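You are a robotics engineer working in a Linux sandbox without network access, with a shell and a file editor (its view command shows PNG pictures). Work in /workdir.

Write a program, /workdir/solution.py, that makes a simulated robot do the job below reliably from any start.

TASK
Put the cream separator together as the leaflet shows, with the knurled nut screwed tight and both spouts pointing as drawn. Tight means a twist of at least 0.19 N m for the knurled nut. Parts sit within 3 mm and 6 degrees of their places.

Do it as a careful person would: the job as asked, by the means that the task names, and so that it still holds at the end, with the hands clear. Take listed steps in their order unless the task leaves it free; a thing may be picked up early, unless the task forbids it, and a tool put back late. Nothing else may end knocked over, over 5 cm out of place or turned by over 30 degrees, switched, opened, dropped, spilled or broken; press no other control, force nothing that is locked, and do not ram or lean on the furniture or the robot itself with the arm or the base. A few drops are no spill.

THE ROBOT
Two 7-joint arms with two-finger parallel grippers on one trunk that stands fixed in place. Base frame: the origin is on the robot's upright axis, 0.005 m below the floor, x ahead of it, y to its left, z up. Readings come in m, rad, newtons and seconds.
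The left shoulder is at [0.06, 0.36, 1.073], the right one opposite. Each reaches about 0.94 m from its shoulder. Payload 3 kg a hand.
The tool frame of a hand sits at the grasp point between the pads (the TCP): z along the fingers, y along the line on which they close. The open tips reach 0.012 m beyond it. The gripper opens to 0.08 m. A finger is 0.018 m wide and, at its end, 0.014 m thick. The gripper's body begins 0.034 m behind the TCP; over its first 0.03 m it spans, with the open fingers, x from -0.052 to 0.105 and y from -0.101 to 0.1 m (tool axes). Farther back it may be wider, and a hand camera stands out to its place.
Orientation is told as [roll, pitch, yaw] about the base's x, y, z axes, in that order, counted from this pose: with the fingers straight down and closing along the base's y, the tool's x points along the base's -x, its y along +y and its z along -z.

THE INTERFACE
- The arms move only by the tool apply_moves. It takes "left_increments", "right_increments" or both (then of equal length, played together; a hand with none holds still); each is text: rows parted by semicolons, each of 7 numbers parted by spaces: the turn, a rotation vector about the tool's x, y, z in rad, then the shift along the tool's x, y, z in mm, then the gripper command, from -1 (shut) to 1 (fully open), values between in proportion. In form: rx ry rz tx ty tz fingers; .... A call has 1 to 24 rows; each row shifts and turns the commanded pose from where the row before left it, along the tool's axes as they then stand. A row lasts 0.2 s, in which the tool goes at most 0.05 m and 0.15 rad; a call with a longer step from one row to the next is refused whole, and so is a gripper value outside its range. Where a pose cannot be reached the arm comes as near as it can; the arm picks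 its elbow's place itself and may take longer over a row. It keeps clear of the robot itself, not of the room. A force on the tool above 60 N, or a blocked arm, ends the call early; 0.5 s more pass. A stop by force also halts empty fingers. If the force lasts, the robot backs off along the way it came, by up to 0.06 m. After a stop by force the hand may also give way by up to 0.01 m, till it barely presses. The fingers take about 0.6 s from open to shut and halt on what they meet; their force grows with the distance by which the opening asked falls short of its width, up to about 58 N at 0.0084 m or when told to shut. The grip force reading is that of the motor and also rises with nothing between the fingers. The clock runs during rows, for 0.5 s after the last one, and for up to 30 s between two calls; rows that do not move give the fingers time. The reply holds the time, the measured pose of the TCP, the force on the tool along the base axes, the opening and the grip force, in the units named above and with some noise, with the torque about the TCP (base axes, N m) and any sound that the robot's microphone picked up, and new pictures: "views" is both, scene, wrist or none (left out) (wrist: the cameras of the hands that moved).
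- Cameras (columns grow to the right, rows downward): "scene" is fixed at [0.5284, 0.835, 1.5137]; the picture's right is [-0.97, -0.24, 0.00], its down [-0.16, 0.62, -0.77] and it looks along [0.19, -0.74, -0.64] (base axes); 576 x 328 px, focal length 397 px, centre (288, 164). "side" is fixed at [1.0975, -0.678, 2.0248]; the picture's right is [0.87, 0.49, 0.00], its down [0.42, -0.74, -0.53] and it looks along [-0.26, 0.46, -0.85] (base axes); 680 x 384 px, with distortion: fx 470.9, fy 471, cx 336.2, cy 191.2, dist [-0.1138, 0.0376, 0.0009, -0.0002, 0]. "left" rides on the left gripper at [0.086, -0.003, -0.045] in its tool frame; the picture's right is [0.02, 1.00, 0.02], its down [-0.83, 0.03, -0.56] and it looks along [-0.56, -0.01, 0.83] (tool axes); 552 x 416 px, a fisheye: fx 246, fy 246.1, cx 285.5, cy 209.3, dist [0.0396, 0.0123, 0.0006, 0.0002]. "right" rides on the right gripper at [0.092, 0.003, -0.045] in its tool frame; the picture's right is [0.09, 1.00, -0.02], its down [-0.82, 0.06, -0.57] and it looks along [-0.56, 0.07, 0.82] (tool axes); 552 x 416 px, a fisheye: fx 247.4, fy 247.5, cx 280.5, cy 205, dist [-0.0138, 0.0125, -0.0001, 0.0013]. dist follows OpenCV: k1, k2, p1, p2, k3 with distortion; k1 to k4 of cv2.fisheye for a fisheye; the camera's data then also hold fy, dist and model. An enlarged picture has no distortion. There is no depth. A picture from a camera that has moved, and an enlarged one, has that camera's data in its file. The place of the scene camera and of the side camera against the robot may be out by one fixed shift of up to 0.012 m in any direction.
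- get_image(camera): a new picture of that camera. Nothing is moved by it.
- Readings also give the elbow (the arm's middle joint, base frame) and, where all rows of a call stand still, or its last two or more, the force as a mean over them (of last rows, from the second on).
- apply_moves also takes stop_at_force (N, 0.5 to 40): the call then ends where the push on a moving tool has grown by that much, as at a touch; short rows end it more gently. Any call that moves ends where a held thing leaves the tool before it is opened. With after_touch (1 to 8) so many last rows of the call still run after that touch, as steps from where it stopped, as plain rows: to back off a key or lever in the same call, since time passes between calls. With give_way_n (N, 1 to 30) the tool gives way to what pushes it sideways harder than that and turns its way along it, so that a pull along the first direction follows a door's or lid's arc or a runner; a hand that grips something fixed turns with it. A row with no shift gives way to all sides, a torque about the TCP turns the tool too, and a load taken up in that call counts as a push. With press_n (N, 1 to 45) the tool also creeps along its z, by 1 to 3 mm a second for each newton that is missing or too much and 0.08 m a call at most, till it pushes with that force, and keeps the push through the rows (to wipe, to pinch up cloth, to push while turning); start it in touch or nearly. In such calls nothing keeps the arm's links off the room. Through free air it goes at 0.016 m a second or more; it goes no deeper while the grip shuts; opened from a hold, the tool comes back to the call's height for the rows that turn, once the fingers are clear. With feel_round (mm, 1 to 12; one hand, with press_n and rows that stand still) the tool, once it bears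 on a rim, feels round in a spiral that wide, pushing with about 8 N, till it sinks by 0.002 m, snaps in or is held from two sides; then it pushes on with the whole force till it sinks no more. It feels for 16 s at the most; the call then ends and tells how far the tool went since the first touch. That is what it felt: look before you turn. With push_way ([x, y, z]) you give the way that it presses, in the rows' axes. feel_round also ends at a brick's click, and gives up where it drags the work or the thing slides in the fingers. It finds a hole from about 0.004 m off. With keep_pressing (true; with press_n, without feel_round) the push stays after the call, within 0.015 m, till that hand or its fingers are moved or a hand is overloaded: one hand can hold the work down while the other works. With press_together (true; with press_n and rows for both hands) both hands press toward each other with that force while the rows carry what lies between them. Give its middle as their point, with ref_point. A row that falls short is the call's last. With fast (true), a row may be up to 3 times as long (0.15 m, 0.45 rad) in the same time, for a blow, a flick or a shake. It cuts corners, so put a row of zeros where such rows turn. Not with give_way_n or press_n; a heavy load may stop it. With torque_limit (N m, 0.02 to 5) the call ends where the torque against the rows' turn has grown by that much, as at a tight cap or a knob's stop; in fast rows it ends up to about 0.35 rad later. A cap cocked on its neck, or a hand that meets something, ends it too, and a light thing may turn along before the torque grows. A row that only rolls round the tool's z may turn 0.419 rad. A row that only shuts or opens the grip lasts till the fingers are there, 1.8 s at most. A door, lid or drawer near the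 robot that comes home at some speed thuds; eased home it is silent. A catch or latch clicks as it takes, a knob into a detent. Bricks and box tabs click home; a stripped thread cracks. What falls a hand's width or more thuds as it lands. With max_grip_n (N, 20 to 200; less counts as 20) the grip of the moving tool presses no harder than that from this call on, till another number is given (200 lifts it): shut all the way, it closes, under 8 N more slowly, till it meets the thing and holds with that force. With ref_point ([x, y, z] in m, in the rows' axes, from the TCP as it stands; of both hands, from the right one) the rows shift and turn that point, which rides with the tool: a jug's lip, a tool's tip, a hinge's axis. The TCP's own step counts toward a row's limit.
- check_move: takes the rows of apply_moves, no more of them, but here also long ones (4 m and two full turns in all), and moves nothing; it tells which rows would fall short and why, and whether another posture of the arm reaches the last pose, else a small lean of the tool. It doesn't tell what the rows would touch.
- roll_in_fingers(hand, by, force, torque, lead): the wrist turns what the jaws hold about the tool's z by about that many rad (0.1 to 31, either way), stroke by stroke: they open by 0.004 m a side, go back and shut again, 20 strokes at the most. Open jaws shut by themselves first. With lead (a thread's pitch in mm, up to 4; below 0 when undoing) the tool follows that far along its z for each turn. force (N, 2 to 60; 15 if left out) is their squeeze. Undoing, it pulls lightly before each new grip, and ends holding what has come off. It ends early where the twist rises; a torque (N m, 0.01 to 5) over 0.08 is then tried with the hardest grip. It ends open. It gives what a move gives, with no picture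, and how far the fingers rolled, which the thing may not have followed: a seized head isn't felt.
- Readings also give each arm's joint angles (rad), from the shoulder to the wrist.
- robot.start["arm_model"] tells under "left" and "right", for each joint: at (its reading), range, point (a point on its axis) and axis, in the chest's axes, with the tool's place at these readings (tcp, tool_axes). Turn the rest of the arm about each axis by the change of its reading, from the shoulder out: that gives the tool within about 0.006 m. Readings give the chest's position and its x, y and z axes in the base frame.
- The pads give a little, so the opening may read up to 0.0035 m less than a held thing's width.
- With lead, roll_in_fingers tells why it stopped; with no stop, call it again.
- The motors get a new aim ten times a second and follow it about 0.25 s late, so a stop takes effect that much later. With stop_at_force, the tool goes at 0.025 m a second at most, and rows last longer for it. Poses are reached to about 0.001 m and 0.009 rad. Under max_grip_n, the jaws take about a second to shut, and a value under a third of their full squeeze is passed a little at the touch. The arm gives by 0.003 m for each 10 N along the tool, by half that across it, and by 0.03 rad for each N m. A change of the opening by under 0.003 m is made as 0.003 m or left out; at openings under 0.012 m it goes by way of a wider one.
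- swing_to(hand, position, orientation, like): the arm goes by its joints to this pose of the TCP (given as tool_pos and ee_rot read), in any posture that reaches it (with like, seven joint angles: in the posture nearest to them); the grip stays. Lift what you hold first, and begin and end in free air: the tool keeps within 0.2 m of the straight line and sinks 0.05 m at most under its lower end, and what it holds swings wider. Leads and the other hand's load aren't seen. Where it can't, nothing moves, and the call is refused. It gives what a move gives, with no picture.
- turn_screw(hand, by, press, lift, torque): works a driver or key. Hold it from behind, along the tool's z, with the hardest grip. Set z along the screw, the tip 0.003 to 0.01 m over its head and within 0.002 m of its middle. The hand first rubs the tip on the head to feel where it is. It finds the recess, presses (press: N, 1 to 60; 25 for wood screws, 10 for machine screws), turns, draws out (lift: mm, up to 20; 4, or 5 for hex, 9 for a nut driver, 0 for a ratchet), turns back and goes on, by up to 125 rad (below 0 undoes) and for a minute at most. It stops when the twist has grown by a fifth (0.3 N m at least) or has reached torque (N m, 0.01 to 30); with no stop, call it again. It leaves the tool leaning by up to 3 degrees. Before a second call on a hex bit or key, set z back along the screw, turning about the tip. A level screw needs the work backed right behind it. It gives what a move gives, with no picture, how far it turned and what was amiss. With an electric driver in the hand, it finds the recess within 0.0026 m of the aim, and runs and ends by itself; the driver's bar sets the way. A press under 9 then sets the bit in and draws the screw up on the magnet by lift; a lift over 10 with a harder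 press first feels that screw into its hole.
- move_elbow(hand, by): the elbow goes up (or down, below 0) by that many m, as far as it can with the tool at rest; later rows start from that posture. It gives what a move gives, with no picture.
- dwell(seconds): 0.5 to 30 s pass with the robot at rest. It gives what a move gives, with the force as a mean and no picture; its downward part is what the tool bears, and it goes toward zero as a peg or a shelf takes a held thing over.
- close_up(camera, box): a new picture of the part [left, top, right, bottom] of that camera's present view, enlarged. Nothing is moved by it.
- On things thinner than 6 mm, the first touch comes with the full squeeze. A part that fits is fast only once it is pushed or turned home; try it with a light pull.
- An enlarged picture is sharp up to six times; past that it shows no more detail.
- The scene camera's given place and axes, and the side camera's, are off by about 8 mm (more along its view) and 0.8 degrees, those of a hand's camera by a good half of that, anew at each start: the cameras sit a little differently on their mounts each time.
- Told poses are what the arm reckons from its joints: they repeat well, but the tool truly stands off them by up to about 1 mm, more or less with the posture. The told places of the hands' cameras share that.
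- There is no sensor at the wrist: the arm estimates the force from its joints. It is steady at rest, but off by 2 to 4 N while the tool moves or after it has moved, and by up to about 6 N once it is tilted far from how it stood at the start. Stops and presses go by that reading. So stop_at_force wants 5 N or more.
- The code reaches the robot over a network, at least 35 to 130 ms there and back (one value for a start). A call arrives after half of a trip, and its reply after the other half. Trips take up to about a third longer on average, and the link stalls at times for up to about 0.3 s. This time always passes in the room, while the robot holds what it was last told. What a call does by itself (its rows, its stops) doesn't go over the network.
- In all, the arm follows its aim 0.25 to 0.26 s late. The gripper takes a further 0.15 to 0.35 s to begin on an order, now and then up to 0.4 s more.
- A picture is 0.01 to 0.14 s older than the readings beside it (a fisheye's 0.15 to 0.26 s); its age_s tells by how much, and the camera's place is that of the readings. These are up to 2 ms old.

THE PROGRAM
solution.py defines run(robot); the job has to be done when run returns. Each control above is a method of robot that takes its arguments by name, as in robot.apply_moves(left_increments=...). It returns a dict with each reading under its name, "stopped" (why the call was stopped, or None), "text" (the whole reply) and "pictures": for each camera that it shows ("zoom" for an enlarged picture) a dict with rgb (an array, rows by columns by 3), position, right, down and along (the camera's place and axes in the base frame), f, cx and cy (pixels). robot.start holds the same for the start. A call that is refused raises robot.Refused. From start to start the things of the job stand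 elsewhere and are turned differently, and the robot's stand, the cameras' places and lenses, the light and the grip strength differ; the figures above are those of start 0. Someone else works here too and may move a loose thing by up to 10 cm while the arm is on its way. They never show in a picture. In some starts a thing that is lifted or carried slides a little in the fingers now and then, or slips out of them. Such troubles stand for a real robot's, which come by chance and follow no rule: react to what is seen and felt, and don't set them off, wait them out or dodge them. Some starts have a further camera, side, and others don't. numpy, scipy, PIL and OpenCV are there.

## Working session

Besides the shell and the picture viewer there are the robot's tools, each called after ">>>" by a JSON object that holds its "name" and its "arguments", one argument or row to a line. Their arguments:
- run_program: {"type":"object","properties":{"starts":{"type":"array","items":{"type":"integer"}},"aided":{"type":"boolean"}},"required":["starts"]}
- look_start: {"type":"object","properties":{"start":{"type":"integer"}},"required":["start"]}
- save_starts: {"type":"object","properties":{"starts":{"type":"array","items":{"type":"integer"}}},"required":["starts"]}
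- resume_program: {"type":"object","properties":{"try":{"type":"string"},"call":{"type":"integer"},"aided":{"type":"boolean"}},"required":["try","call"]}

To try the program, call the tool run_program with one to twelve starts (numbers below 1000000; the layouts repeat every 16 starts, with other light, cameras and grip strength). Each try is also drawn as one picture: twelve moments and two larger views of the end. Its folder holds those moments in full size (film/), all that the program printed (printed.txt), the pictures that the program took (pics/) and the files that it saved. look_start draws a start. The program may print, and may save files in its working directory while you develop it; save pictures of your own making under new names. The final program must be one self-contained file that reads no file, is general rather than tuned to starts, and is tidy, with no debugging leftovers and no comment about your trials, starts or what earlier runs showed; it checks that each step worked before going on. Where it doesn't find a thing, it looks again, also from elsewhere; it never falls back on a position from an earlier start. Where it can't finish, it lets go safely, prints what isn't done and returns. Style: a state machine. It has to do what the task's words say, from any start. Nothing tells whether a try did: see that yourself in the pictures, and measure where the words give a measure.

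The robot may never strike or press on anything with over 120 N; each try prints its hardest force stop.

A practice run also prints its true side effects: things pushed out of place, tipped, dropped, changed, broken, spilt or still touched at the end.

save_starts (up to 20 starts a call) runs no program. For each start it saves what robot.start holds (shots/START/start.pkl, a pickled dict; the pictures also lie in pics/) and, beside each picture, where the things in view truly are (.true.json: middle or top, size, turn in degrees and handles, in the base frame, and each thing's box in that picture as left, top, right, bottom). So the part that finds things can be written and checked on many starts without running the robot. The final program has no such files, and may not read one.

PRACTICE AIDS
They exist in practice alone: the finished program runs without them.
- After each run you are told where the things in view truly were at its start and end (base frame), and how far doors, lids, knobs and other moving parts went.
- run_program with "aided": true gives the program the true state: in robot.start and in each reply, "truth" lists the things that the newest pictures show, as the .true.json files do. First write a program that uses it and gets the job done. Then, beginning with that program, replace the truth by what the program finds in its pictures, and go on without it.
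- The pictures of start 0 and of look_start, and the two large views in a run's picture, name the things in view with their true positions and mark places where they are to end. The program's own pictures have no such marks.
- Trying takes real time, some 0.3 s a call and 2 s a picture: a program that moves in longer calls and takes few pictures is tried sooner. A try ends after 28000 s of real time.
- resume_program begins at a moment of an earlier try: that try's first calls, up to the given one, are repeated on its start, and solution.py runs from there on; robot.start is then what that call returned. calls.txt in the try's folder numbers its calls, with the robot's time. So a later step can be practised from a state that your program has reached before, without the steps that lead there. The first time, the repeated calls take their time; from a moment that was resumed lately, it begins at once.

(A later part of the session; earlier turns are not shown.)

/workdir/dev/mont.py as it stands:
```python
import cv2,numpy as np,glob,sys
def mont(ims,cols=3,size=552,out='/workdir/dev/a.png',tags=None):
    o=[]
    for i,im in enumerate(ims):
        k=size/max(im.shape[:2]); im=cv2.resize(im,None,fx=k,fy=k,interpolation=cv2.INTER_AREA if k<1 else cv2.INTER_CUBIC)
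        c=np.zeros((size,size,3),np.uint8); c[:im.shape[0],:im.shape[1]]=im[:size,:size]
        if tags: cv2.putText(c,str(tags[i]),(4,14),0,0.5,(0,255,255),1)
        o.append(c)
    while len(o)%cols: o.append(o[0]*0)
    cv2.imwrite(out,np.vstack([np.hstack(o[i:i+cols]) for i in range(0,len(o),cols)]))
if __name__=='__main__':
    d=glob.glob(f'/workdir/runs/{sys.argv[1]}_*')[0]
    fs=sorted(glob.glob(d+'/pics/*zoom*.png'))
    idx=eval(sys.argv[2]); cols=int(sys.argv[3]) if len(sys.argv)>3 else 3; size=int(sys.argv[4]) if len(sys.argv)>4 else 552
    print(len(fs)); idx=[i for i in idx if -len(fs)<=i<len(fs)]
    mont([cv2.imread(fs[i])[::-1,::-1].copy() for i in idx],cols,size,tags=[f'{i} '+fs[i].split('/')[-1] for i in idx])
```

```bash
cd /workdir/dev; cat src/20_shapes.py
```

```text
# ---------------------------------------------------------------------------------------------
# Drawings of the parts (millimetres, z up from the foot, at nominal size)
# ---------------------------------------------------------------------------------------------

def circle(radius, z, rounding=0.0, y=0.0):
    """Samples of a circular edge, as rows of point, tangent and the edge's own radius."""
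    count = int(np.clip(2.2 * radius, 20, 72))
    angle = np.arange(count) * 2 * np.pi / count
    cos, sin, zero = np.cos(angle), np.sin(angle), np.zeros(count)
    return np.stack([radius * cos, radius * sin + y, zero + z, -sin, cos, zero, zero + rounding], 1)


def line(start, end, rounding=0.0):
    """Samples of a straight edge; with a rounding, of the two sides of a rod."""
    start, end = np.array(start, float), np.array(end, float)
    count = int(np.clip(np.linalg.norm(end - start) / 2, 4, 16))
    points = start + (np.arange(count)[:, None] + 0.5) / count * (end - start)
    return np.hstack([points, np.tile([*unit(end - start), rounding], (count, 1))])


def rounded_box(low, high, rounding):
    corners = grid(*zip(np.add(low, rounding), np.subtract(high, rounding)))
    return [line(a, b, rounding) for a, b in product(corners, corners)
            if (a != b).sum() == 1 and (b >= a).all()]


def channel(top):
    """The edges of a spout's open channel, which runs along x."""
    walls = [line((60, y, top), (123, y, top - 6.8), 1.2) for y in (-9.7, 9.7)]
    return walls + [line((60, y, top - 13), (123, y, top - 19.8)) for y in (-10.9, 10.9)]


def lip(shoulder):
    """The stepped rim that the next part fits over: its profile and its edges."""
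    profile = [(57.5, 0), (53.8, 0), (53.8, 3.6), (52.1, 6), (49.2, 6)]
    profile = [(r, shoulder + z) for r, z in profile]
    return profile, [circle(*profile[i]) for i in (0, 3, 4)]


@dataclass(eq=False)
class Shape:
    name: str
    colour: str
    profile: list                   # the turned body's section, as (radius, z)
    edges: list                     # what shows as an edge in a picture
    face: tuple                     # a circle (radius, z) on which the colour shows from above
    grip_z: float = 0.0             # height of the fingertips in the grip
    grip_width: float = 0.0
    grip_radius: float = 0.0        # above 0: too wide for the jaws, taken by its wall
    boxes: list = field(default_factory=list)   # what stands out of the turned body
    period: float = 0.0             # above 0: its heading matters, and repeats after this angle
    lean: float = 0.75              # how far the hand may lean when it holds the part

    @cached_property
    def samples(self):
        return np.vstack(self.edges)

    @cached_property
    def radius(self):
        return max(r for r, _ in self.profile)

    @cached_property
    def height(self):
        return max([z for _, z in self.profile] + [high[2] for _, high in self.boxes])

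    @cached_property
    def extent(self):
        """The radius of a ball round its middle that holds all its edges."""
        return np.linalg.norm(self.samples[:, :3] - UP * self.height / 2, axis=1).max()

    @cached_property
    def section(self):
        """The profile as a mask of ten cells a millimetre, made slightly thinner."""
        mask = np.zeros((int(10 * self.height) + 20, int(10 * self.radius) + 10), np.uint8)
        cv2.fillPoly(mask, [np.round(10 * np.add(self.profile, (0, 1))).astype(np.int32)], 1)
        return cv2.erode(mask, np.ones((7, 7), np.uint8)) > 0

    def contains(self, points):
        rows, columns = self.section.shape
        row = np.clip(10 * points[..., 2] + 10.5, 0, rows - 1).astype(int)
        column = np.clip(10 * np.hypot(points[..., 0], points[..., 1]) + 0.5, 0, columns - 1)
        inside = self.section[row, column.astype(int)]
        for low, high in self.boxes:
            core = np.clip(points, np.add(low, 3), np.subtract(high, 3))
            inside |= np.linalg.norm(points - core, axis=-1) < 2.8
        return inside


def make_shapes():
    base_lip, base_rim = lip(66)
    milk_lip, milk_rim = lip(46)
    cream_lip, cream_rim = lip(30)
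    chamber_lip, chamber_rim = lip(40)
    handle = (-20, -5.9, 66.1), (20, 5.9, 82)
    return [
        Shape("base", "red",
              [(0, 0), (70, 0), (70, 8), (63, 14), *base_lip, (49, 66), (12, 66), (12, 70.5),
               (5, 72), (5, 84), (3, 88), (0, 88)],
              [*base_rim, circle(49, 66), circle(12, 70.5), circle(70, 8), circle(70, 0)], (30, 66)),
        Shape("bowl bottom", "grey",
              [(0, 0), (33, 0), (33, 17.4), (29.9, 17.4), (29.9, 8.4), (24, 8.4), (14, 21), (10, 21),
               (10, 72.4), (8.8, 74), (5.8, 74), (5.8, 30), (0, 30)],
              [circle(5.8, 74), circle(8.8, 74), circle(33, 17.4), circle(29.9, 17.4),
               circle(24, 8.4), line((0, 0, 26), (0, 0, 70), 10)], (19, 14), 44, 20),
        Shape("rubber ring", "red", [(25, 0), (29.4, 0), (29.4, 3.6), (25, 3.6)],
              [circle(25, 3.6), circle(29.4, 3.6), circle(25, 0), circle(29.4, 0)],
              (27.2, 3.6), -1, 4.4, 26.6),
        Shape("cone disc", "grey", [(24, 0), (24, 3), (14, 16), (10.4, 16), (10.4, 13), (14, 13)],
              [circle(14, 16), circle(10.4, 16), circle(24, 3), circle(24, 0)],
              (12.2, 16), -3, 48),
        Shape("top disc", "red",
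              [(24, 0), (24, 3), (14, 16), (14, 29), (10.4, 29), (10.4, 13), (14, 13)],
              [circle(14, 29), circle(10.4, 29), circle(24, 3), circle(24, 0), circle(14, 16)],
              (12.2, 29), 17.5, 28),
        Shape("bowl hood", "grey",
              [(26, 0), (29, 0), (29, 18), (18, 34), (18, 50), (10.3, 50), (10.3, 46), (15, 46),
               (15, 33), (26, 17)],
              [circle(18, 50), circle(10.3, 50), circle(29, 18), circle(18, 34)],
              (14, 50), 35.5, 36),
        Shape("knurled nut", "yellow", [(10.2, 0), (16.8, 0), (16.8, 12), (10.2, 12)],
              [circle(10.2, 12), circle(16.8, 12), circle(16.8, 0)], (13.5, 12), 2, 33.6),
        Shape("milk spout", "blue",
              [(54.5, 0), (57.5, 0), *milk_lip, (49.2, 44), (54, 44), (54, 14), (38, 33), (35, 31),
               (54.5, 8)],
              [*milk_rim, circle(38, 33), circle(35, 31), circle(57.5, 0), *channel(35)],
              (53, 50), 41.5, 8.5, 53.2, [((57, -11, 16), (125, 11, 26))], 2 * np.pi),
        Shape("cream spout", "yellow",
              [(54.5, 0), (57.5, 0), *cream_lip, (49.2, 28), (54, 28), (54, 11), (20.5, 20.9),
               (20.5, 17.9), (54.5, 8)],
              [*cream_rim, circle(20.5, 20.9), circle(57.5, 0), *channel(28)],
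              (53, 34), 21, 8.5, 53.2, [((57, -11, 9), (125, 11, 19))], 2 * np.pi),
        Shape("float chamber", "grey",
              [(54.5, 0), (57.5, 0), *chamber_lip, (49.4, 38), (30.9, 24), (30.9, 13), (3.8, 13),
               (3.8, 9), (54.5, 9)],
              [*chamber_rim, circle(49.4, 38), circle(30.9, 24), circle(3.8, 13)],
              (40, 31), 41, 4.8, 51.4),
        Shape("float", "grey",
              [(0, 0), (26, 0), (26, 10.5), (24.5, 12), (7, 12), (7, 29), (6, 30), (0, 30)],
              [circle(25.85, 11.3), circle(6.95, 29.3), circle(25.85, 2.2)], (17, 12), 14, 14, lean=0.45),
        Shape("milk tank", "grey",
              [(54.5, 0), (57.5, 0), (57.5, 12), (85, 48), (85, 78), (82, 78), (81.6, 49.2),
               (53.5, 12.3), (12, 12.3), (12, 29.5), (7.8, 29.5), (6.4, 26), (6.4, 8), (54.5, 8)],
              [circle(83.5, 77.2, 2), circle(81.4, 49.2), circle(53.5, 12.3), circle(12, 29.5),
               circle(7.8, 29.5), circle(85, 48)], (68, 30), 56, 3.5, 83.5),
        Shape("tap plug", "red",
              [(0, 0), (4.5, 0), (5.8, 2), (5.8, 26), (9.4, 26), (9.4, 30), (4.8, 31), (4.8, 68),
               (0, 68)],
              [*rounded_box(*handle, 3), line((0, 0, 32), (0, 0, 65), 4.8), circle(9.4, 30),
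               circle(9.4, 26.2), line((0, 0, 4), (0, 0, 24), 5.8), circle(5.85, 2.2)],
              (3, 82), 64, 12, 0, [handle], np.pi, 0.375),
    ]


BASE, BOWL, RING, DISC, TOP_DISC, HOOD, NUT, MILK, CREAM, CHAMBER, FLOAT, TANK, PLUG = make_shapes()
BOLTS = Shape("bolt heads", "grey", BASE.profile, [circle(4.6, 7, y=y) for y in (-77, 77)], (30, 66),
              period=np.pi)
HOLDER = Shape("plug holder", "pale", [(6.6, 0), (12.5, 0), (12.5, 27), (6.6, 27)],
               [circle(6.6, 27), circle(12.5, 27), line((0, 0, 2), (0, 0, 25), 12.5)], (9.5, 27))
PLAN = Shape("leaflet's view from above", "red", [(0, 0), (86.5, 0), (0, 0.1)],
             [circle(86.5, 0), circle(81.5, 0),
              *(line((x, 0, 0), (x, y, 0)) for x in (-6.7, 6.7) for y in (-20, 20))],
             (3, 0), period=np.pi)


@dataclass(eq=False)
class Body:
    """A shape at a pose; size is the length in metres of one millimetre of its drawing."""
    shape: Shape
    pose: np.ndarray
    size: float
    match: float = 0.0              # how well the pictures bore it out, up to about 1

    @property
    def drawing(self):
        """Takes points of the drawing to the base frame."""
        return self.pose @ np.diag([self.size] * 3 + [1.0])

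    @property
    def middle(self):
        return apply(self.drawing, UP * self.shape.height / 2)

    @property
    def radius(self):
        return self.shape.radius * self.size

    @property
    def extent(self):
        return self.shape.extent * self.size

    @property
    def top(self):
        return self.pose[2, 3] + self.shape.height * self.size

    def at(self, pose, match=0.0):
        return Body(self.shape, pose, self.size, match)

    def hides(self, points, eye):
        """Which of the points it hides from the eye."""
        to_drawing = inverse(self.drawing)
        points, eye = apply(to_drawing, points), apply(to_drawing, eye)
        rays = unit(eye - points)
        reach = np.hypot(self.shape.extent, self.shape.height / 2)
        nearest = ((UP * self.shape.height / 2 - points) * rays).sum(1)
        along = np.maximum(nearest[:, None] + steps(reach, 0.8), 0.0)
        return self.shape.contains(points[:, None] + along[..., None] * rays[:, None]).any(1)


def finger_edges():
    """The edges of the wide open fingers that the hand's camera sees, in the tool frame."""
    ends = [((8.33, 49.47, -4.5), (8.33, 49.47, 8)), ((8.33, 54.36, -4.5), (8.33, 54.36, 7)),
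            ((8.93, 56.2, -7), (10, 64.4, -21)), ((10, 66.47, -24), (10, 66.47, -32)),
            ((-8.33, 41, -5.66), (-8.33, 47, -5.66)), ((7.32, 41, 10.8), (7.32, 53, 10.8)),
            ((-8.93, 48.47, -7), (-10, 55.9, -20))]
    return [line(*np.multiply(pair, (1, side, 1))) for pair in ends for side in (-1, 1)]


FINGERS = Shape("fingers", "grey", [(0, 0), (70, 0), (0, 0.1)], finger_edges(), (0, 0))
TIP = 0.0123                        # the fingertips stand this far beyond the TCP


def finger_boxes(opening):
    """The fingers and the gripper's body, as (low corner, high corner) in the tool frame."""
    boxes = [((-0.022, -0.103, -0.105), (0.022, 0.103, -0.034))]
    for side in (-1, 1):
        for inner, outer, back, front in ((0, 0.0145, -0.006, TIP), (0.009, 0.021, -0.016, -0.005),
                                          (0.011, 0.028, -0.036, -0.015)):
            near, far = sorted(side * (opening / 2 + y) for y in (inner, outer))
            half = 0.009 if inner == 0 else 0.011
            boxes.append(((-half, near, back), (half, far, front)))
    return boxes
```

```bash
cd /workdir/dev; cat src/30_vision.py
```

```text
# ---------------------------------------------------------------------------------------------
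# Seeing
# ---------------------------------------------------------------------------------------------

def sample(image, pixels):
    """The image's values at pixel places of any array shape; zero outside it."""
    flat = pixels.reshape(-1, 2)
    padded = np.zeros((-(-max(len(flat), 1) // 512) * 512, 2), np.float32)
    padded[:len(flat)] = flat
    values = cv2.remap(image, padded.reshape(-1, 512, 2), None, cv2.INTER_LINEAR)
    values = values.reshape(len(padded), -1)
    return values[:len(flat)].reshape(*pixels.shape[:-1], values.shape[1])


def camera_pose(picture):
    pose = shift(*picture["position"])
    axes = np.stack([picture["right"], picture["down"], picture["along"]], 1)
    pose[:3, :3] = Rotation.from_matrix(axes).as_matrix()
    return pose


def lens_pixels(lens, points):
    """Where points, given in the camera's frame, show in its picture."""
    x, y, z = points[..., 0], points[..., 1], points[..., 2]
    if lens.get("model") == "fisheye":
        off_axis = np.hypot(x, y) + 1e-9
        angle = np.arctan2(off_axis, z)
        gain = angle * np.polyval([*lens["dist"][::-1], 1.0], angle ** 2) / off_axis
    else:
        gain = 1 / np.maximum(z, 1e-3)
    return np.stack([lens["cx"] - 0.5 + lens["f"] * gain * x,
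                     lens["cy"] - 0.5 + lens.get("fy", lens["f"]) * gain * y], -1)


class View:
    """A hand camera's picture, with the poses of the camera (eye) and the tool."""

    def __init__(self, picture, tool, mount, opening):
        self.picture, self.tool, self.eye = picture, tool, tool @ mount
        self.gripper = finger_boxes(opening)
        self.blurred = {}

    @cached_property
    def gradient(self):
        image = cv2.GaussianBlur(np.sqrt(self.picture["rgb"].astype(np.float32) + 4), (0, 0), 1.1)
        return cv2.Sobel(image, -1, 1, 0) / 8, cv2.Sobel(image, -1, 0, 1) / 8

    @cached_property
    def grain(self):
        """The gradient below which an edge can't be told from noise."""
        across, down = self.gradient
        strength = np.sqrt((across ** 2 + down ** 2).sum(2))
        return 2.6 * np.quantile(np.append(strength[strength > 1e-3], 0.02), 0.35)

    @cached_property
    def edge_map(self):
        """Thinned edges, as the cosine and sine of twice their normal's angle."""
        across, down = self.gradient
        xx, xy, yy = (across ** 2).sum(2), (across * down).sum(2), (down ** 2).sum(2)
        spread = np.hypot(xx - yy, 2 * xy) + 1e-9
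        strength = np.sqrt((xx + yy + spread) / 2)
        angle = np.arctan2(2 * xy, xx - yy) / 2
        here = np.dstack(np.indices(strength.shape)[::-1])
        normal = np.dstack([np.cos(angle), np.sin(angle)])
        ridge = ((strength >= sample(strength, here + normal)[..., 0])
                 & (strength > sample(strength, here - normal)[..., 0]))
        weight = ridge * strength ** 4 / (strength ** 4 + self.grain ** 4) / spread
        return np.dstack([weight * (xx - yy), weight * 2 * xy]).astype(np.float32)

    @cached_property
    def colours(self):
        image = cv2.GaussianBlur(self.picture["rgb"].astype(np.float32), (0, 0), 1.0)
        red, green, blue = np.log(image + 6).transpose(2, 0, 1)
        masks = {"red": red - green > 0.45,
                 "blue": (blue - red > 0.4) & (blue - green > 0.15),
                 "yellow": (green - blue > 0.4) & (abs(red - green - 0.28) < 0.33)}
        plain = ~(masks["red"] | masks["blue"] | masks["yellow"])
        greenness = green - (red + blue) / 2
        table = np.quantile(np.append(greenness[plain], 0), 0.8)
        masks["grey"] = plain & (greenness < table - 0.08)
        masks["pale"] = (red > green) & ~masks["red"]
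        return {name: mask.astype(np.float32) for name, mask in masks.items()}

    def pixels(self, points):
        return lens_pixels(self.picture, apply(inverse(self.eye), points))

    def pixel_size(self, point):
        """The length that one pixel covers at a point."""
        ends = self.pixels(np.array([point, point + MM * self.eye[:3, 0]]))
        return MM / np.linalg.norm(ends[1] - ends[0])

    def shows(self, points):
        """Which points lie in the picture and aren't behind the gripper."""
        pixels = self.pixels(points)
        seen = ((pixels > 3) & (pixels < np.array(self.picture["rgb"].shape[1::-1]) - 4)).all(1)
        eye = place_of(inverse(self.tool) @ self.eye)
        rays = apply(inverse(self.tool), points) - eye + 1e-9
        for low, high in self.gripper:
            ends = np.stack([(low - eye - MM / 2) / rays, (high - eye + MM / 2) / rays])
            enters, leaves = ends.min(0).max(1), ends.max(0).min(1)
            seen &= ~((enters < leaves) & (enters < 1) & (leaves > 0))
        return seen

    def project_edges(self, points, tangents):
        pixels = self.pixels(points)
        along = unit(self.pixels(points + 1e-4 * tangents) - pixels)
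        return pixels, np.stack([-along[..., 1], along[..., 0]], -1)

    def agreement(self, pixels, normals, blur):
        """About 1 where the picture has an edge with that normal, about 0 elsewhere."""
        if blur not in self.blurred:
            self.blurred[blur] = cv2.GaussianBlur(self.edge_map, (0, 0), blur) * blur * 2.5
        found = sample(self.blurred[blur], pixels)
        x, y = normals[..., 0], normals[..., 1]
        return np.minimum(found[..., 0] * (x * x - y * y) + found[..., 1] * 2 * x * y, 1.0)

    def nearest_edges(self, pixels, normals, window):
        """Looks for an edge along each normal; gives whether there is one, and where."""
        offsets = steps(window + 0.5, 0.5)
        probes = pixels[:, None] + offsets[:, None] * normals[:, None]
        across, down = (sample(image, probes) for image in self.gradient)
        strength = np.linalg.norm(across * normals[:, None, :1] + down * normals[:, None, 1:], axis=2)
        whole = np.sqrt((across ** 2 + down ** 2).sum(2))[:, 1:-1]
        before, at, after = strength[:, :-2], strength[:, 1:-1], strength[:, 2:]
        peak = (at >= before) & (at > after) & (at > 0.7 * self.grain) & (at > 0.85 * whole)
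        worth = peak * np.sqrt(at) * np.exp(-(offsets[1:-1] / window) ** 2)
        best = np.arange(len(pixels)), worth.argmax(1)
        fine = 0.25 * (before - after)[best] / np.minimum((before - 2 * at + after)[best], -1e-9)
        return worth[best] > 0, pixels + normals * (offsets[best[1] + 1] + fine)[:, None]


def outline(view, body, others=()):
    """The body's edges that the view should show, as points and tangents in the base frame."""
    samples, eye = body.shape.samples, place_of(view.eye)
    points = apply(body.drawing, samples[:, :3])
    tangents = samples[:, 3:6] @ body.pose[:3, :3].T
    bulge = unit(np.cross(tangents, eye - points)) * samples[:, 6:] * body.size
    rounded = samples[:, 6] > 0
    points = np.vstack([points + bulge, (points - bulge)[rounded]])
    tangents = np.vstack([tangents, tangents[rounded]])
    seen = view.shows(points)
    for blocker in (body, *others):
        seen[seen] = ~blocker.hides(points[seen], eye)
    return points[seen], tangents[seen]


def rate(view, points, tangents, blur):
    """How well each of many outlines matches the picture."""
    scores = view.agreement(*view.project_edges(points, tangents), max(1, round(blur)))
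    return scores.sum(1) / max(points.shape[1], 20)


def search(view, guesses, span, others=(), axes=np.eye(3)):
    """The best match among the guessed bodies, each shifted by up to span along two axes."""
    pixel = view.pixel_size(guesses[0].middle)
    step = max(span / 14, 1.5 * pixel)
    best = guesses[0].at(guesses[0].pose, -1.0)
    for body in guesses:
        points, tangents = outline(view, body, others)
        moved = np.zeros(3)
        for reach, stride, skip in ((span, step, 2), (2 * step, max(step / 4, pixel), 1)):
            shifts = moved + grid(steps(reach, stride), steps(reach, stride)) @ axes.T
            ratings = rate(view, points[::skip] + shifts[:, None], tangents[::skip],
                           0.7 * stride / pixel)
            moved = shifts[ratings.argmax()]
        if ratings.max() > best.match:
            best = body.at(shift(*moved) @ body.pose, ratings.max())
    return best


def pair_edges(view, body, window, others=()):
    """Points of the body's drawing with the edge pixels found for them, and the edges' normals."""
    points, tangents = outline(view, body, others)
    pixels, normals = view.project_edges(points, tangents)
    found, pixels = view.nearest_edges(pixels, normals, window)
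    return apply(inverse(body.drawing), points[found]), pixels[found], normals[found]


def misfit(view, eye, body, pairs):
    points, pixels, normals = pairs
    shown = lens_pixels(view.picture, apply(inverse(eye) @ body.drawing, points))
    return ((shown - pixels) * normals).sum(1)


def solve(errors, values, leeway, tolerances=(2.0, 1.0, 0.7)):
    """Robust least squares on errors in pixels; each value is expected within its leeway of 0."""
    leeway = np.asarray(leeway, float)
    free = np.flatnonzero(leeway)
    values = np.array(values, float)
    for tolerance in tolerances:
        now = errors(values)
        slopes = np.stack([(errors(values + 1e-6 * np.eye(len(values))[i]) - now) / 1e-6
                           for i in free], 1) * leeway[free]
        weights = 0.3 / (1 + (now / tolerance) ** 2)
        normal = slopes.T @ (slopes * weights[:, None]) + np.eye(len(free))
        pull = slopes.T @ (now * weights) + values[free] / leeway[free]
        values[free] -= np.linalg.solve(normal, pull) * leeway[free]
    return values


def match_of(views, body, others=()):
    scores = np.concatenate([view.agreement(*view.project_edges(*outline(view, body, others)), 1)
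                             for view in views])
    return scores.sum() / max(len(scores), 25)


def refine(views, body, leeway, others=(), windows=(4, 2.5, 2), frame=None):
    """Fits a body's pose to the views; leeway limits its shift and turn along the frame's axes."""
    def posed(values):
        return body.at(moved_in(shift(*body.middle) if frame is None else frame, body.pose, values))

    def errors(values):
        return np.concatenate([misfit(view, view.eye, posed(values), pairs)
                               for view, pairs in zip(views, paired)])

    leeway = np.array(leeway, float)
    leeway[5] *= body.shape.period > 0 or frame is not None
    change = np.zeros(6)
    for window in windows:
        paired = [pair_edges(view, posed(change), window, others) for view in views]
        change = solve(errors, change, leeway)
    return body.at(posed(change).pose, match_of(views, posed(change), others))


def swarm(view, body, leeway, frame, others, draws):
    """The best few of many random poses round the body's, drawn ever more narrowly."""
    points, tangents = outline(view, body, others)
    points, tangents = apply(inverse(frame), points[::2]), tangents[::2] @ frame[:3, :3]
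    moves = np.zeros((1, 6))
    for spread, blur, keep in ((1.2, 1.2, 40), (0.4, 0.8, 20), (0.15, 0.5, 10), (0.06, 0.3, 5)):
        count = 4000 // len(moves)
        scatter = draws.laplace(size=(len(moves), count, 6)) * np.linspace(0, 1, count)[:, None] ** 0.3
        moves = (moves[:, None] + spread * scatter * leeway).reshape(-1, 6)
        turns = Rotation.from_rotvec(-moves[:, 3:]).as_matrix()
        ratings = rate(view, apply(frame, points @ turns + moves[:, None, :3]),
                       tangents @ turns @ frame[:3, :3].T, blur * MM / view.pixel_size(body.middle))
        ranking = np.argsort(0.005 * abs(moves / leeway).sum(1) - ratings)
        if count < len(moves):
            ranking = ranking[np.sort(np.unique(ranking // count, return_index=True)[1])]
        moves = moves[ranking[:keep]]
    return [body.at(moved_in(frame, body.pose, move)) for move in moves]


def hunt(view, body, leeway, frame, others=()):
    """Finds a body that may be shifted and turned any way, by about leeway in the frame."""
    draws = np.random.default_rng(0)
    for _ in range(3):
        guesses = [body] + swarm(view, body, leeway, frame, others, draws)
        body = best_of([refine([view], guess, leeway, others, (3, 2), frame) for guess in guesses], -1)
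        if body.match > 0.7:
            break
    return body


HELD_ACROSS = (0.0012, 0.0003, 0.0025, 0.01, 0.08, 0.01)
HELD_BY_WALL = (0.0015, 0.0005, 0.002, 0.025, 0.05, 0.06)
NEAR_ITS_SEAT = (0.0025, 0.0025, 0.003, 0.05, 0.05, 0.08)
ON_ITS_LEVEL = (0.01, 0.01, 0, 0, 0, 0.1)
UPRIGHT = (0.01, 0.01, 0.01, 0, 0, 0.1)


def best_of(bodies, least):
    """The body that matches best, or None where none matches that well."""
    return max((body for body in bodies if body.match > least), key=lambda body: body.match, default=None)


def stands_free(body, others):
    return all(apart(body.pose, other.pose) > 0.7 * (body.radius + other.radius) for other in others)


def colour_share(view, body, shifts):
    """How much of the body's face has its colour, at each of many shifts."""
    face = circle(*body.shape.face)[:, :3]
    face = apply(body.drawing, face[::len(face) // 8])
    return sample(view.colours[body.shape.colour], view.pixels(face + shifts[:, None])).mean((1, 2))


def spun(body, angles):
    return [body.at(body.pose @ turn(z=angle)) for angle in angles]


def candidates(view, body, span, count, others=()):
    """The places within span of the body's pose where the picture looks most like it."""
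    step = 2.5 * view.pixel_size(body.middle)
    shifts = grid(steps(span, step), steps(span, step))
    shifts = shifts[colour_share(view, body, shifts) > 0.55]
    cells = np.floor(shifts[:, :2] / 0.12) @ [1, 1000]
    headings = np.arange(0, np.pi, 0.2) if body.shape is PLUG else [0.0]
    ratings = np.zeros((len(headings), len(shifts)))
    for (row, guess), cell in product(enumerate(spun(body, headings)), np.unique(cells)):
        inside = cells == cell
        centre = shifts[inside].mean(0)
        points, tangents = outline(view, guess.at(shift(*centre) @ guess.pose))
        skip = len(points) // 70 + 1
        ratings[row, inside] = rate(view, points[::skip] + shifts[inside, None] - centre,
                                    tangents[::skip], 2)
    found = []
    while len(found) < count and ratings.size and ratings.max() > 0.25:
        row, column = np.unravel_index(ratings.argmax(), ratings.shape)
        ratings[:, np.linalg.norm(shifts - shifts[column], axis=1) < 0.015] = 0
        guess = body.at(shift(*shifts[column]) @ body.pose @ turn(z=headings[row]))
        guess = search(view, [guess], 3 * step, others)
        if body.shape.period > np.pi:
            guess = best_heading([view], guess, np.pi)
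        found.append(refine([view], guess, (0.01, 0.01, 0.001, 0, 0, 0.1), others, (2.5, 2)))
    return found


def best_heading(views, body, span):
    """The body turned about its axis till what stands out of it matches best."""
    samples = body.shape.samples
    samples = samples[np.hypot(samples[:, 0], samples[:, 1]) > body.shape.radius + 1]

    def rating(guess):
        points, tangents = apply(guess.drawing, samples[:, :3]), samples[:, 3:6] @ guess.pose[:3, :3].T
        total = 0.0
        for view in views:
            pixels, normals = view.project_edges(points, tangents)
            total += view.agreement(pixels, normals, 2).mean()
            total += sample(view.colours[body.shape.colour], pixels).mean()
        return total

    return max(spun(body, steps(span, 0.015)), key=rating)


def drawn_direction(view, plan, colour):
    """The heading of the spout of that colour in the leaflet's view from above, or None."""
    points = np.vstack([apply(turn(z=0.011 * radius), circle(radius, 0)[:, :3]) for radius in range(94, 118)])
    weights = sample(view.colours[colour], view.pixels(apply(plan.drawing, points)))[:, 0]
    x, y, _ = weights @ unit(points)
    if 0.015 < weights.mean() < 0.06 and np.hypot(x, y) > 0.98 * weights.sum():
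        return np.arctan2(y, x)
    return None


def calibrate(sightings, mount, base):
    """Finds the camera's true seat on the hand, and the base's place and size with it.

    Each sighting is a view, with the base or the fingers as fitted to that view alone. Gives the
    mount, the base and the remaining error in pixels.
    """
    def model(values):
        fitted = Body(BASE, shift(*values[6:9]) @ base.pose, base.size * (1 + values[9]))
        return mount @ shift(*values[:3]) @ turn(*values[3:6]), fitted

    def errors(values):
        seat, fitted = model(values)
        return np.concatenate([
            misfit(view, view.tool @ seat, fitted if seen.shape is BASE else seen.at(view.tool), pairs)
            for (view, seen), pairs in zip(sightings, paired)])

    paired = [pair_edges(view, seen, 2) for view, seen in sightings]
    leeway = [0.003] * 3 + [0.005] * 3 + [0.01] * 3 + [0.05]
    values = solve(errors, np.zeros(10), leeway, (50, 10, 3, 3, 2))
    return *model(values), np.median(abs(errors(values)))
```

```bash
cd /workdir/dev; cat build.py lg.py show.py sub.py; ls; ls ../runs | tail -12
```

```text
"""build.py [final] [stop=EXPR] [resume=RUNDIR:CALL] [exp=FILE] [verbose]"""
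import sys,glob,pickle,base64
A=dict((a.split('=',1)+[1])[:2] for a in sys.argv[1:])
s=''.join(open(f).read() for f in sorted(glob.glob('/workdir/dev/src/*.py')))
if 'final' not in A:
    res=None
    if 'resume' in A:
        d,n=A['resume'].split(':'); res=base64.b64encode(pickle.load(open(f'/workdir/runs/{d}/snaps.pkl','rb'))[int(n)]).decode()
    s+=f"\nSTOP={A.get('stop')!r}\nSKIP={A.get('skip')!r}\nRESUME={res!r}\nVERBOSE={'verbose' in A}\n"+open('/workdir/dev/debug.py').read()
    if 'exp' in A: s+=open(A['exp']).read()
compile(s,'solution.py','exec'); open('/workdir/solution.py','w').write(s)
"""lg.py RUN FROM_PATTERN [lines] : condensed log"""
import sys,re
L=open(f'/workdir/runs/{sys.argv[1]}/log.txt').read().split('\n')
i=next((i for i,l in enumerate(L) if re.search(sys.argv[2],l)),0); out=[]
for l in L[i:]:
    l=re.sub(r' +',' ',l).replace("{'stop_at_force': 6.0}",'feel').replace("{'stop_at_force': 8}",'feel8').replace("{'max_grip_n': 200}",'jaw').replace('TRUE-seen','T')
    l=re.sub(r'stopped in row \d+ \(\w+ hand\): ','',l)
    m=re.match(r' fit(#\d+) \d ([a-z ]+).* m(-?[\d.]+)',l)
    if m and out and out[-1][0]==m.group(1,2):
        if float(m[3])>=out[-1][1] or ' 2 ' in l[:14]: out[-1]=(m.group(1,2),float(m[3]),l)
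        continue
    out.append((m.group(1,2) if m else None,float(m[3]) if m else 0,l))
for o in out[:int(sys.argv[3]) if len(sys.argv)>3 else 60]: print(o[2][:200])
"""show.py RUN "call numbers" cols size [raw] : pictures of those looks with the last fit drawn"""
import sys,glob,pickle,cv2,numpy as np,json,os
from mont import mont
G={}
exec(''.join(open(f).read() for f in sorted(glob.glob('/workdir/dev/src/*.py'))).replace('@dataclass','@dataclass'),sys.modules['__main__'].__dict__ if __name__=='__main__' else globals())
ALL={s.name:s for s in list(globals().values()) if isinstance(s,Shape)}
def load(run):
    d=sorted(glob.glob(f'/workdir/runs/{run.rstrip("/")}*'))[0]; V=pickle.load(open(d+'/views.pkl','rb'))
    fs=sorted(glob.glob(d+'/pics/*.json'),key=lambda f:int(os.path.basename(f).split('_')[0])); J=[json.load(open(f)) for f in fs]; k=0
    for r in V:
        p=r['picture']
        for i in range(k,len(fs)):
            j=J[i]
            if np.allclose(j['position'],p['position'],atol=2e-5) and abs(j['f']-p['f'])<0.01 and abs(j['cx']-p['cx'])<0.01: r['file']=fs[i][:-4]+'png'; k=i+1; break
    return V
def view_of(r):
    return View(dict(r['picture'],rgb=cv2.imread(r['file'])[...,::-1].copy()),r['tool'],r['mount'],r['opening'])
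def draw(v,bodies,others=()):
    im=v.picture['rgb'][...,::-1].copy()
    for b in bodies:
        for p in v.pixels(outline(v,b,others)[0]): cv2.circle(im,tuple(int(x*16) for x in p),16,(0,255,0),-1,cv2.LINE_AA,4)
    return im[::-1,::-1].copy()
if __name__=='__main__':
    V=load(sys.argv[1]); ns=eval(sys.argv[2]); ims=[];tags=[]
    for r in V:
        if r['n'] in ns and 'file' in r:
            v=view_of(r); bs=[];ot=[]
            if r['fits'] and 'raw' not in sys.argv:
                f=r['fits'][-1]; bs=[Body(ALL[f[0]],f[1],f[2])]; ot=[Body(ALL[n],p,f[2]) for n,p in f[4]]
            ims.append(draw(v,bs,ot)); tags.append('%d %s'%(r['n'],r['state']))
    mont(ims,int(sys.argv[3]),int(sys.argv[4]),tags=tags)
def sub(f,a,b,n=1):
    import glob
    f=glob.glob('/workdir/dev/src/%s*'%f)[0] if f[0].isdigit() else f
    s=open(f).read(); assert s.count(a)>=1,('missing',a); assert n==0 or s.count(a)==n,('count',s.count(a),a); open(f,'w').write(s.replace(a,b))
a.png
b.png
build.py
cal0.pkl
cal0.py
cal1.py
cal2.py
cal3.py
cal4.py
cal5.py
debug.py
e1.py
e2.py
e3.py
e4.py
e5.py
e6.py
fitshape.py
geo.py
ih.py
ih2.py
last.sh
lg.py
lib0.py
m_scene.png
m_side.png
meas.py
meas2.py
mont.py
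show.py
src
src_v1
src_v2
src_v3
sub.py
summ.py
t1.py
t2.py
t5.py
t6.py
t7.py
t8.py
x1.py
x2.py
x3.py
x4.py
031_start0
032_start0
032_start1
032_start10
032_start4
033_start0
034_start16
034_start18
034_start19
034_start22
034_start23
034_start24
```

```bash
cd /workdir/dev; cat debug.py; cat summ.py last.sh; python3 lg.py 034_start22 "approach tap plug" 60
```

```text
# ======================= development layer =======================
import pickle, time, traceback
np.set_printoptions(suppress=True, precision=1, linewidth=200)
LOG = []
def log(*a): LOG.append(' '.join(str(x) for x in a))
class Spy:
    def __init__(s, robot): s.r = robot; s.start = robot.start; s.Refused = robot.Refused; s.n = 0; s.truth = list(robot.start.get('truth') or []); s.last = []; s.clock = 0
    def __getattr__(s, name):
        def call(**kw):
            s.n += 1
            r = getattr(s.r, name)(**kw)
            s.clock = r.get('clock', s.clock)
            if r.get('pictures'): s.last = r.get('truth') or []
            extra = [l for l in r['text'].split('\n') if not l.startswith(('clock', 'left_', 'right_', 'chest', 'left joints', 'right joints')) and 'of its own' not in l and 'stops so far' not in l and l.strip()]
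            side = kw.get('hand') or ('left' if 'left_increments' in kw else 'right' if 'right_increments' in kw else None)
            opts = {k: v for k, v in kw.items() if 'increments' not in k}
            if side and (extra or opts or VERBOSE):
                log('      #%d %s' % (s.n, name if name != 'apply_moves' else ''), opts, np.array(r[side + '_tool_pos']) * 1e3, 'F', r[side + '_wrist_force'], 'Tz', r[side + '_torque'][2], 'o', r[side + '_opening'], r[side + '_grip_force'],
                    ' | '.join(extra).replace('the force on the tool changed by as much as was asked; the commanded pose now lies on the row\'s line, as far along as the tool got', 'touch'))
            elif extra and name == 'dwell': log('      #%d dwell' % s.n, extra)
            return r
        return call
def desc(b): return '%s %s h%.1f t%.1f m%.2f' % (b.shape.name, place_of(b.pose) * 1e3, np.degrees(heading_of(b.pose)), np.degrees(tilt_of(b.pose)), b.match)
def true(spy, b):
    c = [t for t in spy.last if t['name'] == b.shape.name]
    if not c: return ''
    t = min(c, key=lambda t: np.linalg.norm(np.array(t['centre']) - b.middle)); C = np.array(t['centre'])
    if 'spout' in t['name']: C = C - 33.8 * b.size * np.array([np.cos(np.radians(t['yaw'])), np.sin(np.radians(t['yaw'])), b.pose[2, 0]])
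    return 'TRUE-seen %s yaw %s tilt %s z %s' % ((C - b.middle) * 1e3, t.get('yaw'), t.get('tilt'), t.get('foot_top_z', t.get('top_z')))
VIEWS = []; SNAPS = {}; CUR = {}
_look = Hand.look
def look(self, *a, **k):
    v = _look(self, *a, **k); job = CUR['job']
    v.rec = dict(n=self.robot.n, picture=dict(v.picture, rgb=None), tool=v.tool, mount=self.mount, opening=self.opening, side=self.side, state=CUR['state'], truth=self.robot.last, size=job.size, table=job.table, fits=[],
                 built=[(b.shape.name, b.pose.copy()) for b in job.built], part=job.part and (job.part.shape.name, job.part.pose.copy()), held=job.grip and job.grip.held.copy())
    VIEWS.append(v.rec); return v
Hand.look = look
_refine = refine
def refine(views, body, leeway, others=(), *a, **k):
    b = _refine(views, body, leeway, others, *a, **k)
    for v in views:
        if hasattr(v, 'rec'): v.rec['fits'].append((b.shape.name, b.pose.copy(), b.size, b.match, [(o.shape.name, o.pose.copy()) for o in others]))
    if not CUR.get('quiet') and CUR['state'] not in ('survey', 'find_base', 'look_for', 'measure_base') and (CUR['state'] != 'read_leaflet' or a and len(a[0]) == 4): log('    fit#%d' % CUR['job'].robot.n, len(views), desc(b), true(CUR['job'].robot, b))
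    return b
_hunt = hunt
def hunt(view, body, leeway, frame, others=()):
    CUR['quiet'] = 1; b = _hunt(view, body, leeway, frame, others); CUR['quiet'] = 0
    view.rec['fits'][-6:] = [(b.shape.name, b.pose.copy(), b.size, b.match, [(o.shape.name, o.pose.copy()) for o in others])]
    log('    fit#%d' % CUR['job'].robot.n, 1, desc(b), true(CUR['job'].robot, b)); return b
_cal = calibrate
def calibrate(sightings, mount, base):
    m, b, e = _cal(sightings, mount, base)
    log('    cal', place_of(inverse(mount) @ m) * 1e3, turn_of(inverse(mount) @ m) * 1e3, place_of(b.pose) * 1e3, 's %.4f err %.2f' % (b.size * 1e3, e), np.array([100 * x.match for _, x in sightings], int)); return m, b, e
ALL = {s.name: s for s in globals().copy().values() if isinstance(s, Shape)}
class P(pickle.Pickler):
    def persistent_id(s, o):
        if isinstance(o, Shape): return ('shape', o.name)
        if isinstance(o, Step): return ('step', STEPS.index(o))
        if isinstance(o, Spy): return ('spy', 0)
        if isinstance(o, np.ndarray) and o.size > 50000: return ('arr', o.shape)
def run(robot):
    import io, base64
    spy = Spy(robot); t0 = time.time()
    if RESUME:
        class U(pickle.Unpickler):
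            def persistent_load(s, k): return ALL[k[1]] if k[0] == 'shape' else STEPS[k[1]] if k[0] == 'step' else spy if k[0] == 'spy' else np.zeros(k[1], np.uint8) if k[0] == 'arr' else globals()[k[1]]
        job, name, spy.n = U(io.BytesIO(base64.b64decode(RESUME))).load()
    else:
        job = Assembly(spy); name = None
        T = {t['name']: t for t in spy.truth}
        if 'drying board' in T: log('true scale %.3f table %.3f' % (T['drying board']['size'][0] / .3, T['drying board']['foot_top_z'][0]))
    CUR['job'] = job
    adv = Assembly.advance
    class P2(P):
        def persistent_id(s, o): return ('cls', o.__name__) if isinstance(o, type) and globals().get(o.__name__) is o else P.persistent_id(s, o)
    def dump(self, name):
        f = io.BytesIO(); P2(f).dump((self, name, spy.n)); SNAPS.setdefault(spy.n, f.getvalue())
    CUR['dump'] = dump
    def advance(self, state):
        CUR['state'] = state.__name__
        if SKIP and state.__name__ == 'choose': self.todo = [s for s in self.todo if s.shape not in eval(SKIP)]
        dump(self, state.__name__)
        if STOP and eval(STOP, globals(), dict(job=self, state=state.__name__, done=len(STEPS) - len(self.todo))): return None
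        log('@%d t%.0f r%.0f %s %s %s' % (spy.n, spy.clock, time.time() - t0, state.__name__, self.todo[0].shape.name if self.todo else '', self.hand.side))
        nxt = adv(self, state)
        if state.__name__ == 'read_leaflet': log('    drawn', np.degrees(list(self.drawn.values())))
        if state.__name__ == 'look_for' and self.part: log('    ', desc(self.part), true(spy, self.part))
        if state.__name__ == 'survey':
            spy.last, keep = spy.truth, spy.last
            for b in self.loose: log('    ', desc(b), true(spy, b))
        if state.__name__ == 'find_base' and self.built: log('    ', desc(self.built[0]), self.size)
        if state.__name__ == 'measure_base': log('    heading %.1f' % np.degrees(self.heading))
        if state.__name__ == 'choose' and self.grip and self.todo:
            g = self.grip; l, y = lean_and_yaw(g.tool)
            log('    grip', g.hand.side, 'yaw %.0f lean %.2f reach %.3f room %.3f' % (np.degrees(y), np.linalg.norm(l), g.hand.spare_reach(g.tool), clearance(apply(g.tool, g.hand.hull(g.opening)), self.obstacles(self.part)[1:])))
        if state.__name__ == 'take': CUR['held'] = self.grip.held.copy()
        if state.__name__ == 'line_up' and 'held' in CUR:
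            log('    in hand: shift', (place_of(self.grip.held) - place_of(CUR['held'])) * 1e3, 'turn', np.degrees(turn_of(self.grip.held @ inverse(CUR['held']))))
        return nxt
    Assembly.advance = advance
    import builtins
    globals()['print'] = lambda *a, **k: (log('PRINT', *a), builtins.print(*a, **k))
    try:
        if 'experiment' in globals(): CUR['state'] = 'exp'; experiment(job, spy)
        elif name:
            state = getattr(job, name)
            while state: state = job.advance(state)
        else: job.run()
    except Exception: log(traceback.format_exc()); builtins.print(traceback.format_exc()[-700:])
    builtins.print('done %d, real %.0f s' % (len(STEPS) - len(job.todo), time.time() - t0))
    open('log.txt', 'w').write('\n'.join(LOG) + '\n'); pickle.dump(VIEWS, open('views.pkl', 'wb')); pickle.dump(SNAPS, open('snaps.pkl', 'wb'))
import json,glob,pickle
for s in range(16):
    T={}
    for f in glob.glob(f'shots/{s}/pics/*.true.json'):
        for t in json.load(open(f))['things']:
            T[(t['name'],tuple(t.get('centre',t.get('top',[]))))]=t
    d=pickle.load(open(f'shots/{s}/start.pkl','rb'))
    print('== start',s,d['left_tool_pos'],d['right_tool_pos'],list(d['pictures']), [ (p['rgb'].shape, p['f'], p.get('model')) for p in d['pictures'].values()])
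    for k in sorted(T):
        t=T[k]; print('  ',t['name'],t.get('centre'),t.get('size'),t.get('yaw'),t.get('tilt'),t.get('foot_top_z',t.get('top_z')))
#!/bin/bash
# last.sh N idx cols size : tail of newest log and montage
d=$(ls -d /workdir/runs/* | tail -1); echo $d; tail -n ${1:-30} $d/log.txt | cut -c1-${W:-210}
[ -n "$2" ] && python3 /workdir/dev/mont.py $(basename $d | cut -d_ -f1) "$2" ${3:-3} ${4:-420}
exit 0
@403 t755 r876 approach tap plug left
 fit#407 1 tap plug [ 722.8 -319.7 758. ] h6.3 t0.0 m0.64 T [ 0.2 -0.3 0.1] yaw -174.0 tilt 0 z [0.758, 0.834]
 fit#409 2 tap plug [ 723.1 -319.6 757.7] h6.4 t0.0 m0.55 T [-0.1 -0.4 0.4] yaw -174.0 tilt 0 z [0.758, 0.834]
@409 t768 r885 take tap plug right
 #412 feel8 [ 723. -320.6 830.8] F [1.0, -0.6, 1.0] Tz -0.05 o 0.027 0.0 
 #413 {'max_grip_n': 40} [ 722.9 -320.6 830.7] F [0.9, -0.6, 1.1] Tz -0.05 o 0.0104 35.9 
 #414 {'stop_at_force': 25} [ 722.6 -320.3 860.5] F [-0.5, 0.8, -0.3] Tz -0.1 o 0.0104 36.3 
@414 t775 r889 carry tap plug right
@415 t779 r892 line_up tap plug right
 fit#416 1 tap plug [ 746.8 -2.9 1011.9] h91.2 t0.1 m0.77 T [ 0.3 -0. 0.2] yaw -89.0 tilt 0 z [1.012, 1.088]
 fit#417 1 milk tank [745.9 -4.3 917.6] h-28.0 t0.0 m0.68 T [ 0.1 0.3 -0.7] yaw -127.0 tilt 0 z [0.917, 0.989]
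 in hand: shift [-0.8 0.4 0.2] turn [-0. -0.1 0.3]
@417 t779 r895 lower tap plug right
 #423 feel [ 745.9 -5.3 1010.1] F [0.3, 0.5, -0.4] Tz 0.16 o 0.0104 36.5 touch
PRINT lower: the tap plug didn't go down onto its seat
@423 t790 r904 recover tap plug right
 #424 {'stop_at_force': 25} [ 746.1 -5.2 1010.6] F [0.4, 0.5, -0.8] Tz 0.16 o 0.0104 36.0 
@424 t791 r905 carry tap plug right
@425 t792 r916 line_up tap plug right
 fit#426 1 tap plug [ 745.1 -3.6 1015.3] h91.6 t0.1 m0.75 T [-0.2 -0.4 0.8] yaw -88.0 tilt 0 z [1.016, 1.092]
 fit#427 1 milk tank [744.7 -7.4 917.6] h-28.0 t0.0 m0.09 T [ 75.3 -58.6 -134.7] yaw -131.0 tilt 73 z [0.72, 0.918]
 in hand: shift [-0.9 0.3 0.2] turn [ 0. -0.2 0.4]
@427 t792 r940 lower tap plug right
 #433 feel [745.7 -4.8 991.9] F [0.2, -0.6, -0.1] Tz 0.06 o 0.0104 35.5 
@433 t804 r987 press_home tap plug right
 #434 {'press_n': 30, 'push_way': [0.2197518885322419, 0.0010239962673885019, 0.9755552567221165]} [748.9 -7.5 978.5] F [1.6, -3.7, 27.6] Tz 0.15 o 0.0104 36.2 
@434 t806 r997 let_go tap plug right
 #435 jaw [749.3 -7.3 978.6] F [0.2, 0.0, 0.2] Tz 0.06 o 0.0235 0.1 
 #436 {'stop_at_force': 25} [ 746.3 -4.9 1008.5] F [-1.8, -1.1, 0.3] Tz -0.14 o 0.0235 0.1 heard: thud, thud, thud, thud
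@436 t811 r1006 check tap plug right
 fit#438 1 tap plug [714.3 3.8 945.6] h91.1 t9.0 m0.31 T [-611.1 17.6 -805. ] yaw -163.0 tilt 180 z [0.14, 0.216]
 fit#440 2 tap plug [714.3 3.3 945.4] h91.3 t8.4 m0.13 T [-611.1 17.5 -804.9] yaw -163.0 tilt 180 z [0.14, 0.216]
 fit#442 1 tap plug [743.9 0.5 925.3] h84.5 t10.7 m0.17 
PRINT check: the tap plug isn't seen on its seat
@442 t822 r1021 recover tap plug right
 #444 {'stop_at_force': 25} [ 730. -20.9 1064.2] F [-0.6, -0.6, 0.9] Tz 0.05 o 0.08 0.1 
@444 t826 r1023 look_for tap plug right
 fit#446 1 tap plug [753.2 7. 923.7] h86.2 t24.4 m0.31 
 fit#448 1 tap plug [750.2 9.1 920.9] h89.6 t5.7 m0.14 
 fit#450 1 tap plug [739.7 4.1 924.7] h85.9 t6.3 m0.15 
 tap plug [ 683.6 -166.9 748.4] h102.4 t0.0 m0.48 T [-575.6 184.9 -608.3] yaw -163.0 tilt 180 z [0.14, 0.216]
@452 t842 r1045 choose tap plug right
 grip right yaw 102 lean 0.30 reach 0.149 room 0.013
@452 t842 r1045 approach tap plug right
 fit#454 1 tap plug [ 690.5 -188.9 747.6] h102.0 t0.0 m0.18 T [-582.5 206.9 -607.5] yaw -163.0 tilt 180 z [0.14, 0.216]
PRINT approach: the tap plug is no longer where it was
@454 t848 r1050 recover tap plug right
 #456 {'stop_at_force': 25} [ 681.4 -165. 998.8] F [-0.2, -1.2, 0.4] Tz -0.04 o 0.08 0.1 
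@456 t854 r1053 survey tap plug right
 plug holder [ 722.2 -319.8 757.8] h0.0 t0.0 m0.82 
 tap plug [708.5 -69.8 757.7] h52.5 t0.0 m0.57 T [ 14.5 -250.2 0.4] yaw -174.0 tilt 0 z [0.758, 0.834]
@473 t889 r1088 choose tap plug left
PRINT choose: the tap plug can't be reached
@473 t889 r1088 recover tap plug left
 #474 {'stop_at_force': 25} [ 541.3 423.3 1166.1] F [0.1, 0.1, 0.4] Tz 0.0 o 0.0798 0.0 
@474 t891 r1088 look_for tap plug left
 fit#476 1 tap plug [752.7 -18. 909.1] h47.8 t4.5 m0.21 
 fit#478 1 tap plug [745.9 -7. 918.6] h75.1 t11.1 m0.15 T [-642.6 19.4 -777.8] yaw -163.0 tilt 180 z [0.14, 0.216]
 fit#480 1 tap plug [723.8 -1. 917.4] h67.9 t3.3 m0.16 T [-614.2 20.5 -777.3] yaw -163.0 tilt 180 z [0.14, 0.216]
 tap plug [ 596.2 -103.4 748.5] h11.7 t0.0 m0.54 T [-488.2 121.4 -608.4] yaw -163.0 tilt 180 z [0.14, 0.216]
```

```bash
cd /workdir/runs/034_start22; sed -n '416,428p' calls.txt | cut -c1-900; grep -n "#42[345]" log.txt | cut -c1-600
```

```text
416 779.6 s close_up
417 780.3 s close_up
418 781.6 s apply_moves
419 782.8 s apply_moves
420 783.9 s apply_moves
421 785.2 s apply_moves
422 786.4 s apply_moves
423 790.2 s apply_moves
424 791.0 s apply_moves
425 792.4 s apply_moves
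426 792.9 s close_up
427 793.6 s close_up
428 794.9 s apply_moves
406:      #423  {'stop_at_force': 6.0} [ 745.9   -5.3 1010.1] F [0.3, 0.5, -0.4] Tz 0.16 o 0.0104 36.5 stopped in row 16 (right hand): touch
409:      #424  {'stop_at_force': 25} [ 746.1   -5.2 1010.6] F [0.4, 0.5, -0.8] Tz 0.16 o 0.0104 36.0 
```

```bash
cd /workdir/dev; python3 show.py 034_start22 "[407,409,416,417,426,427]" 3 420
```

```text
(no output)
```

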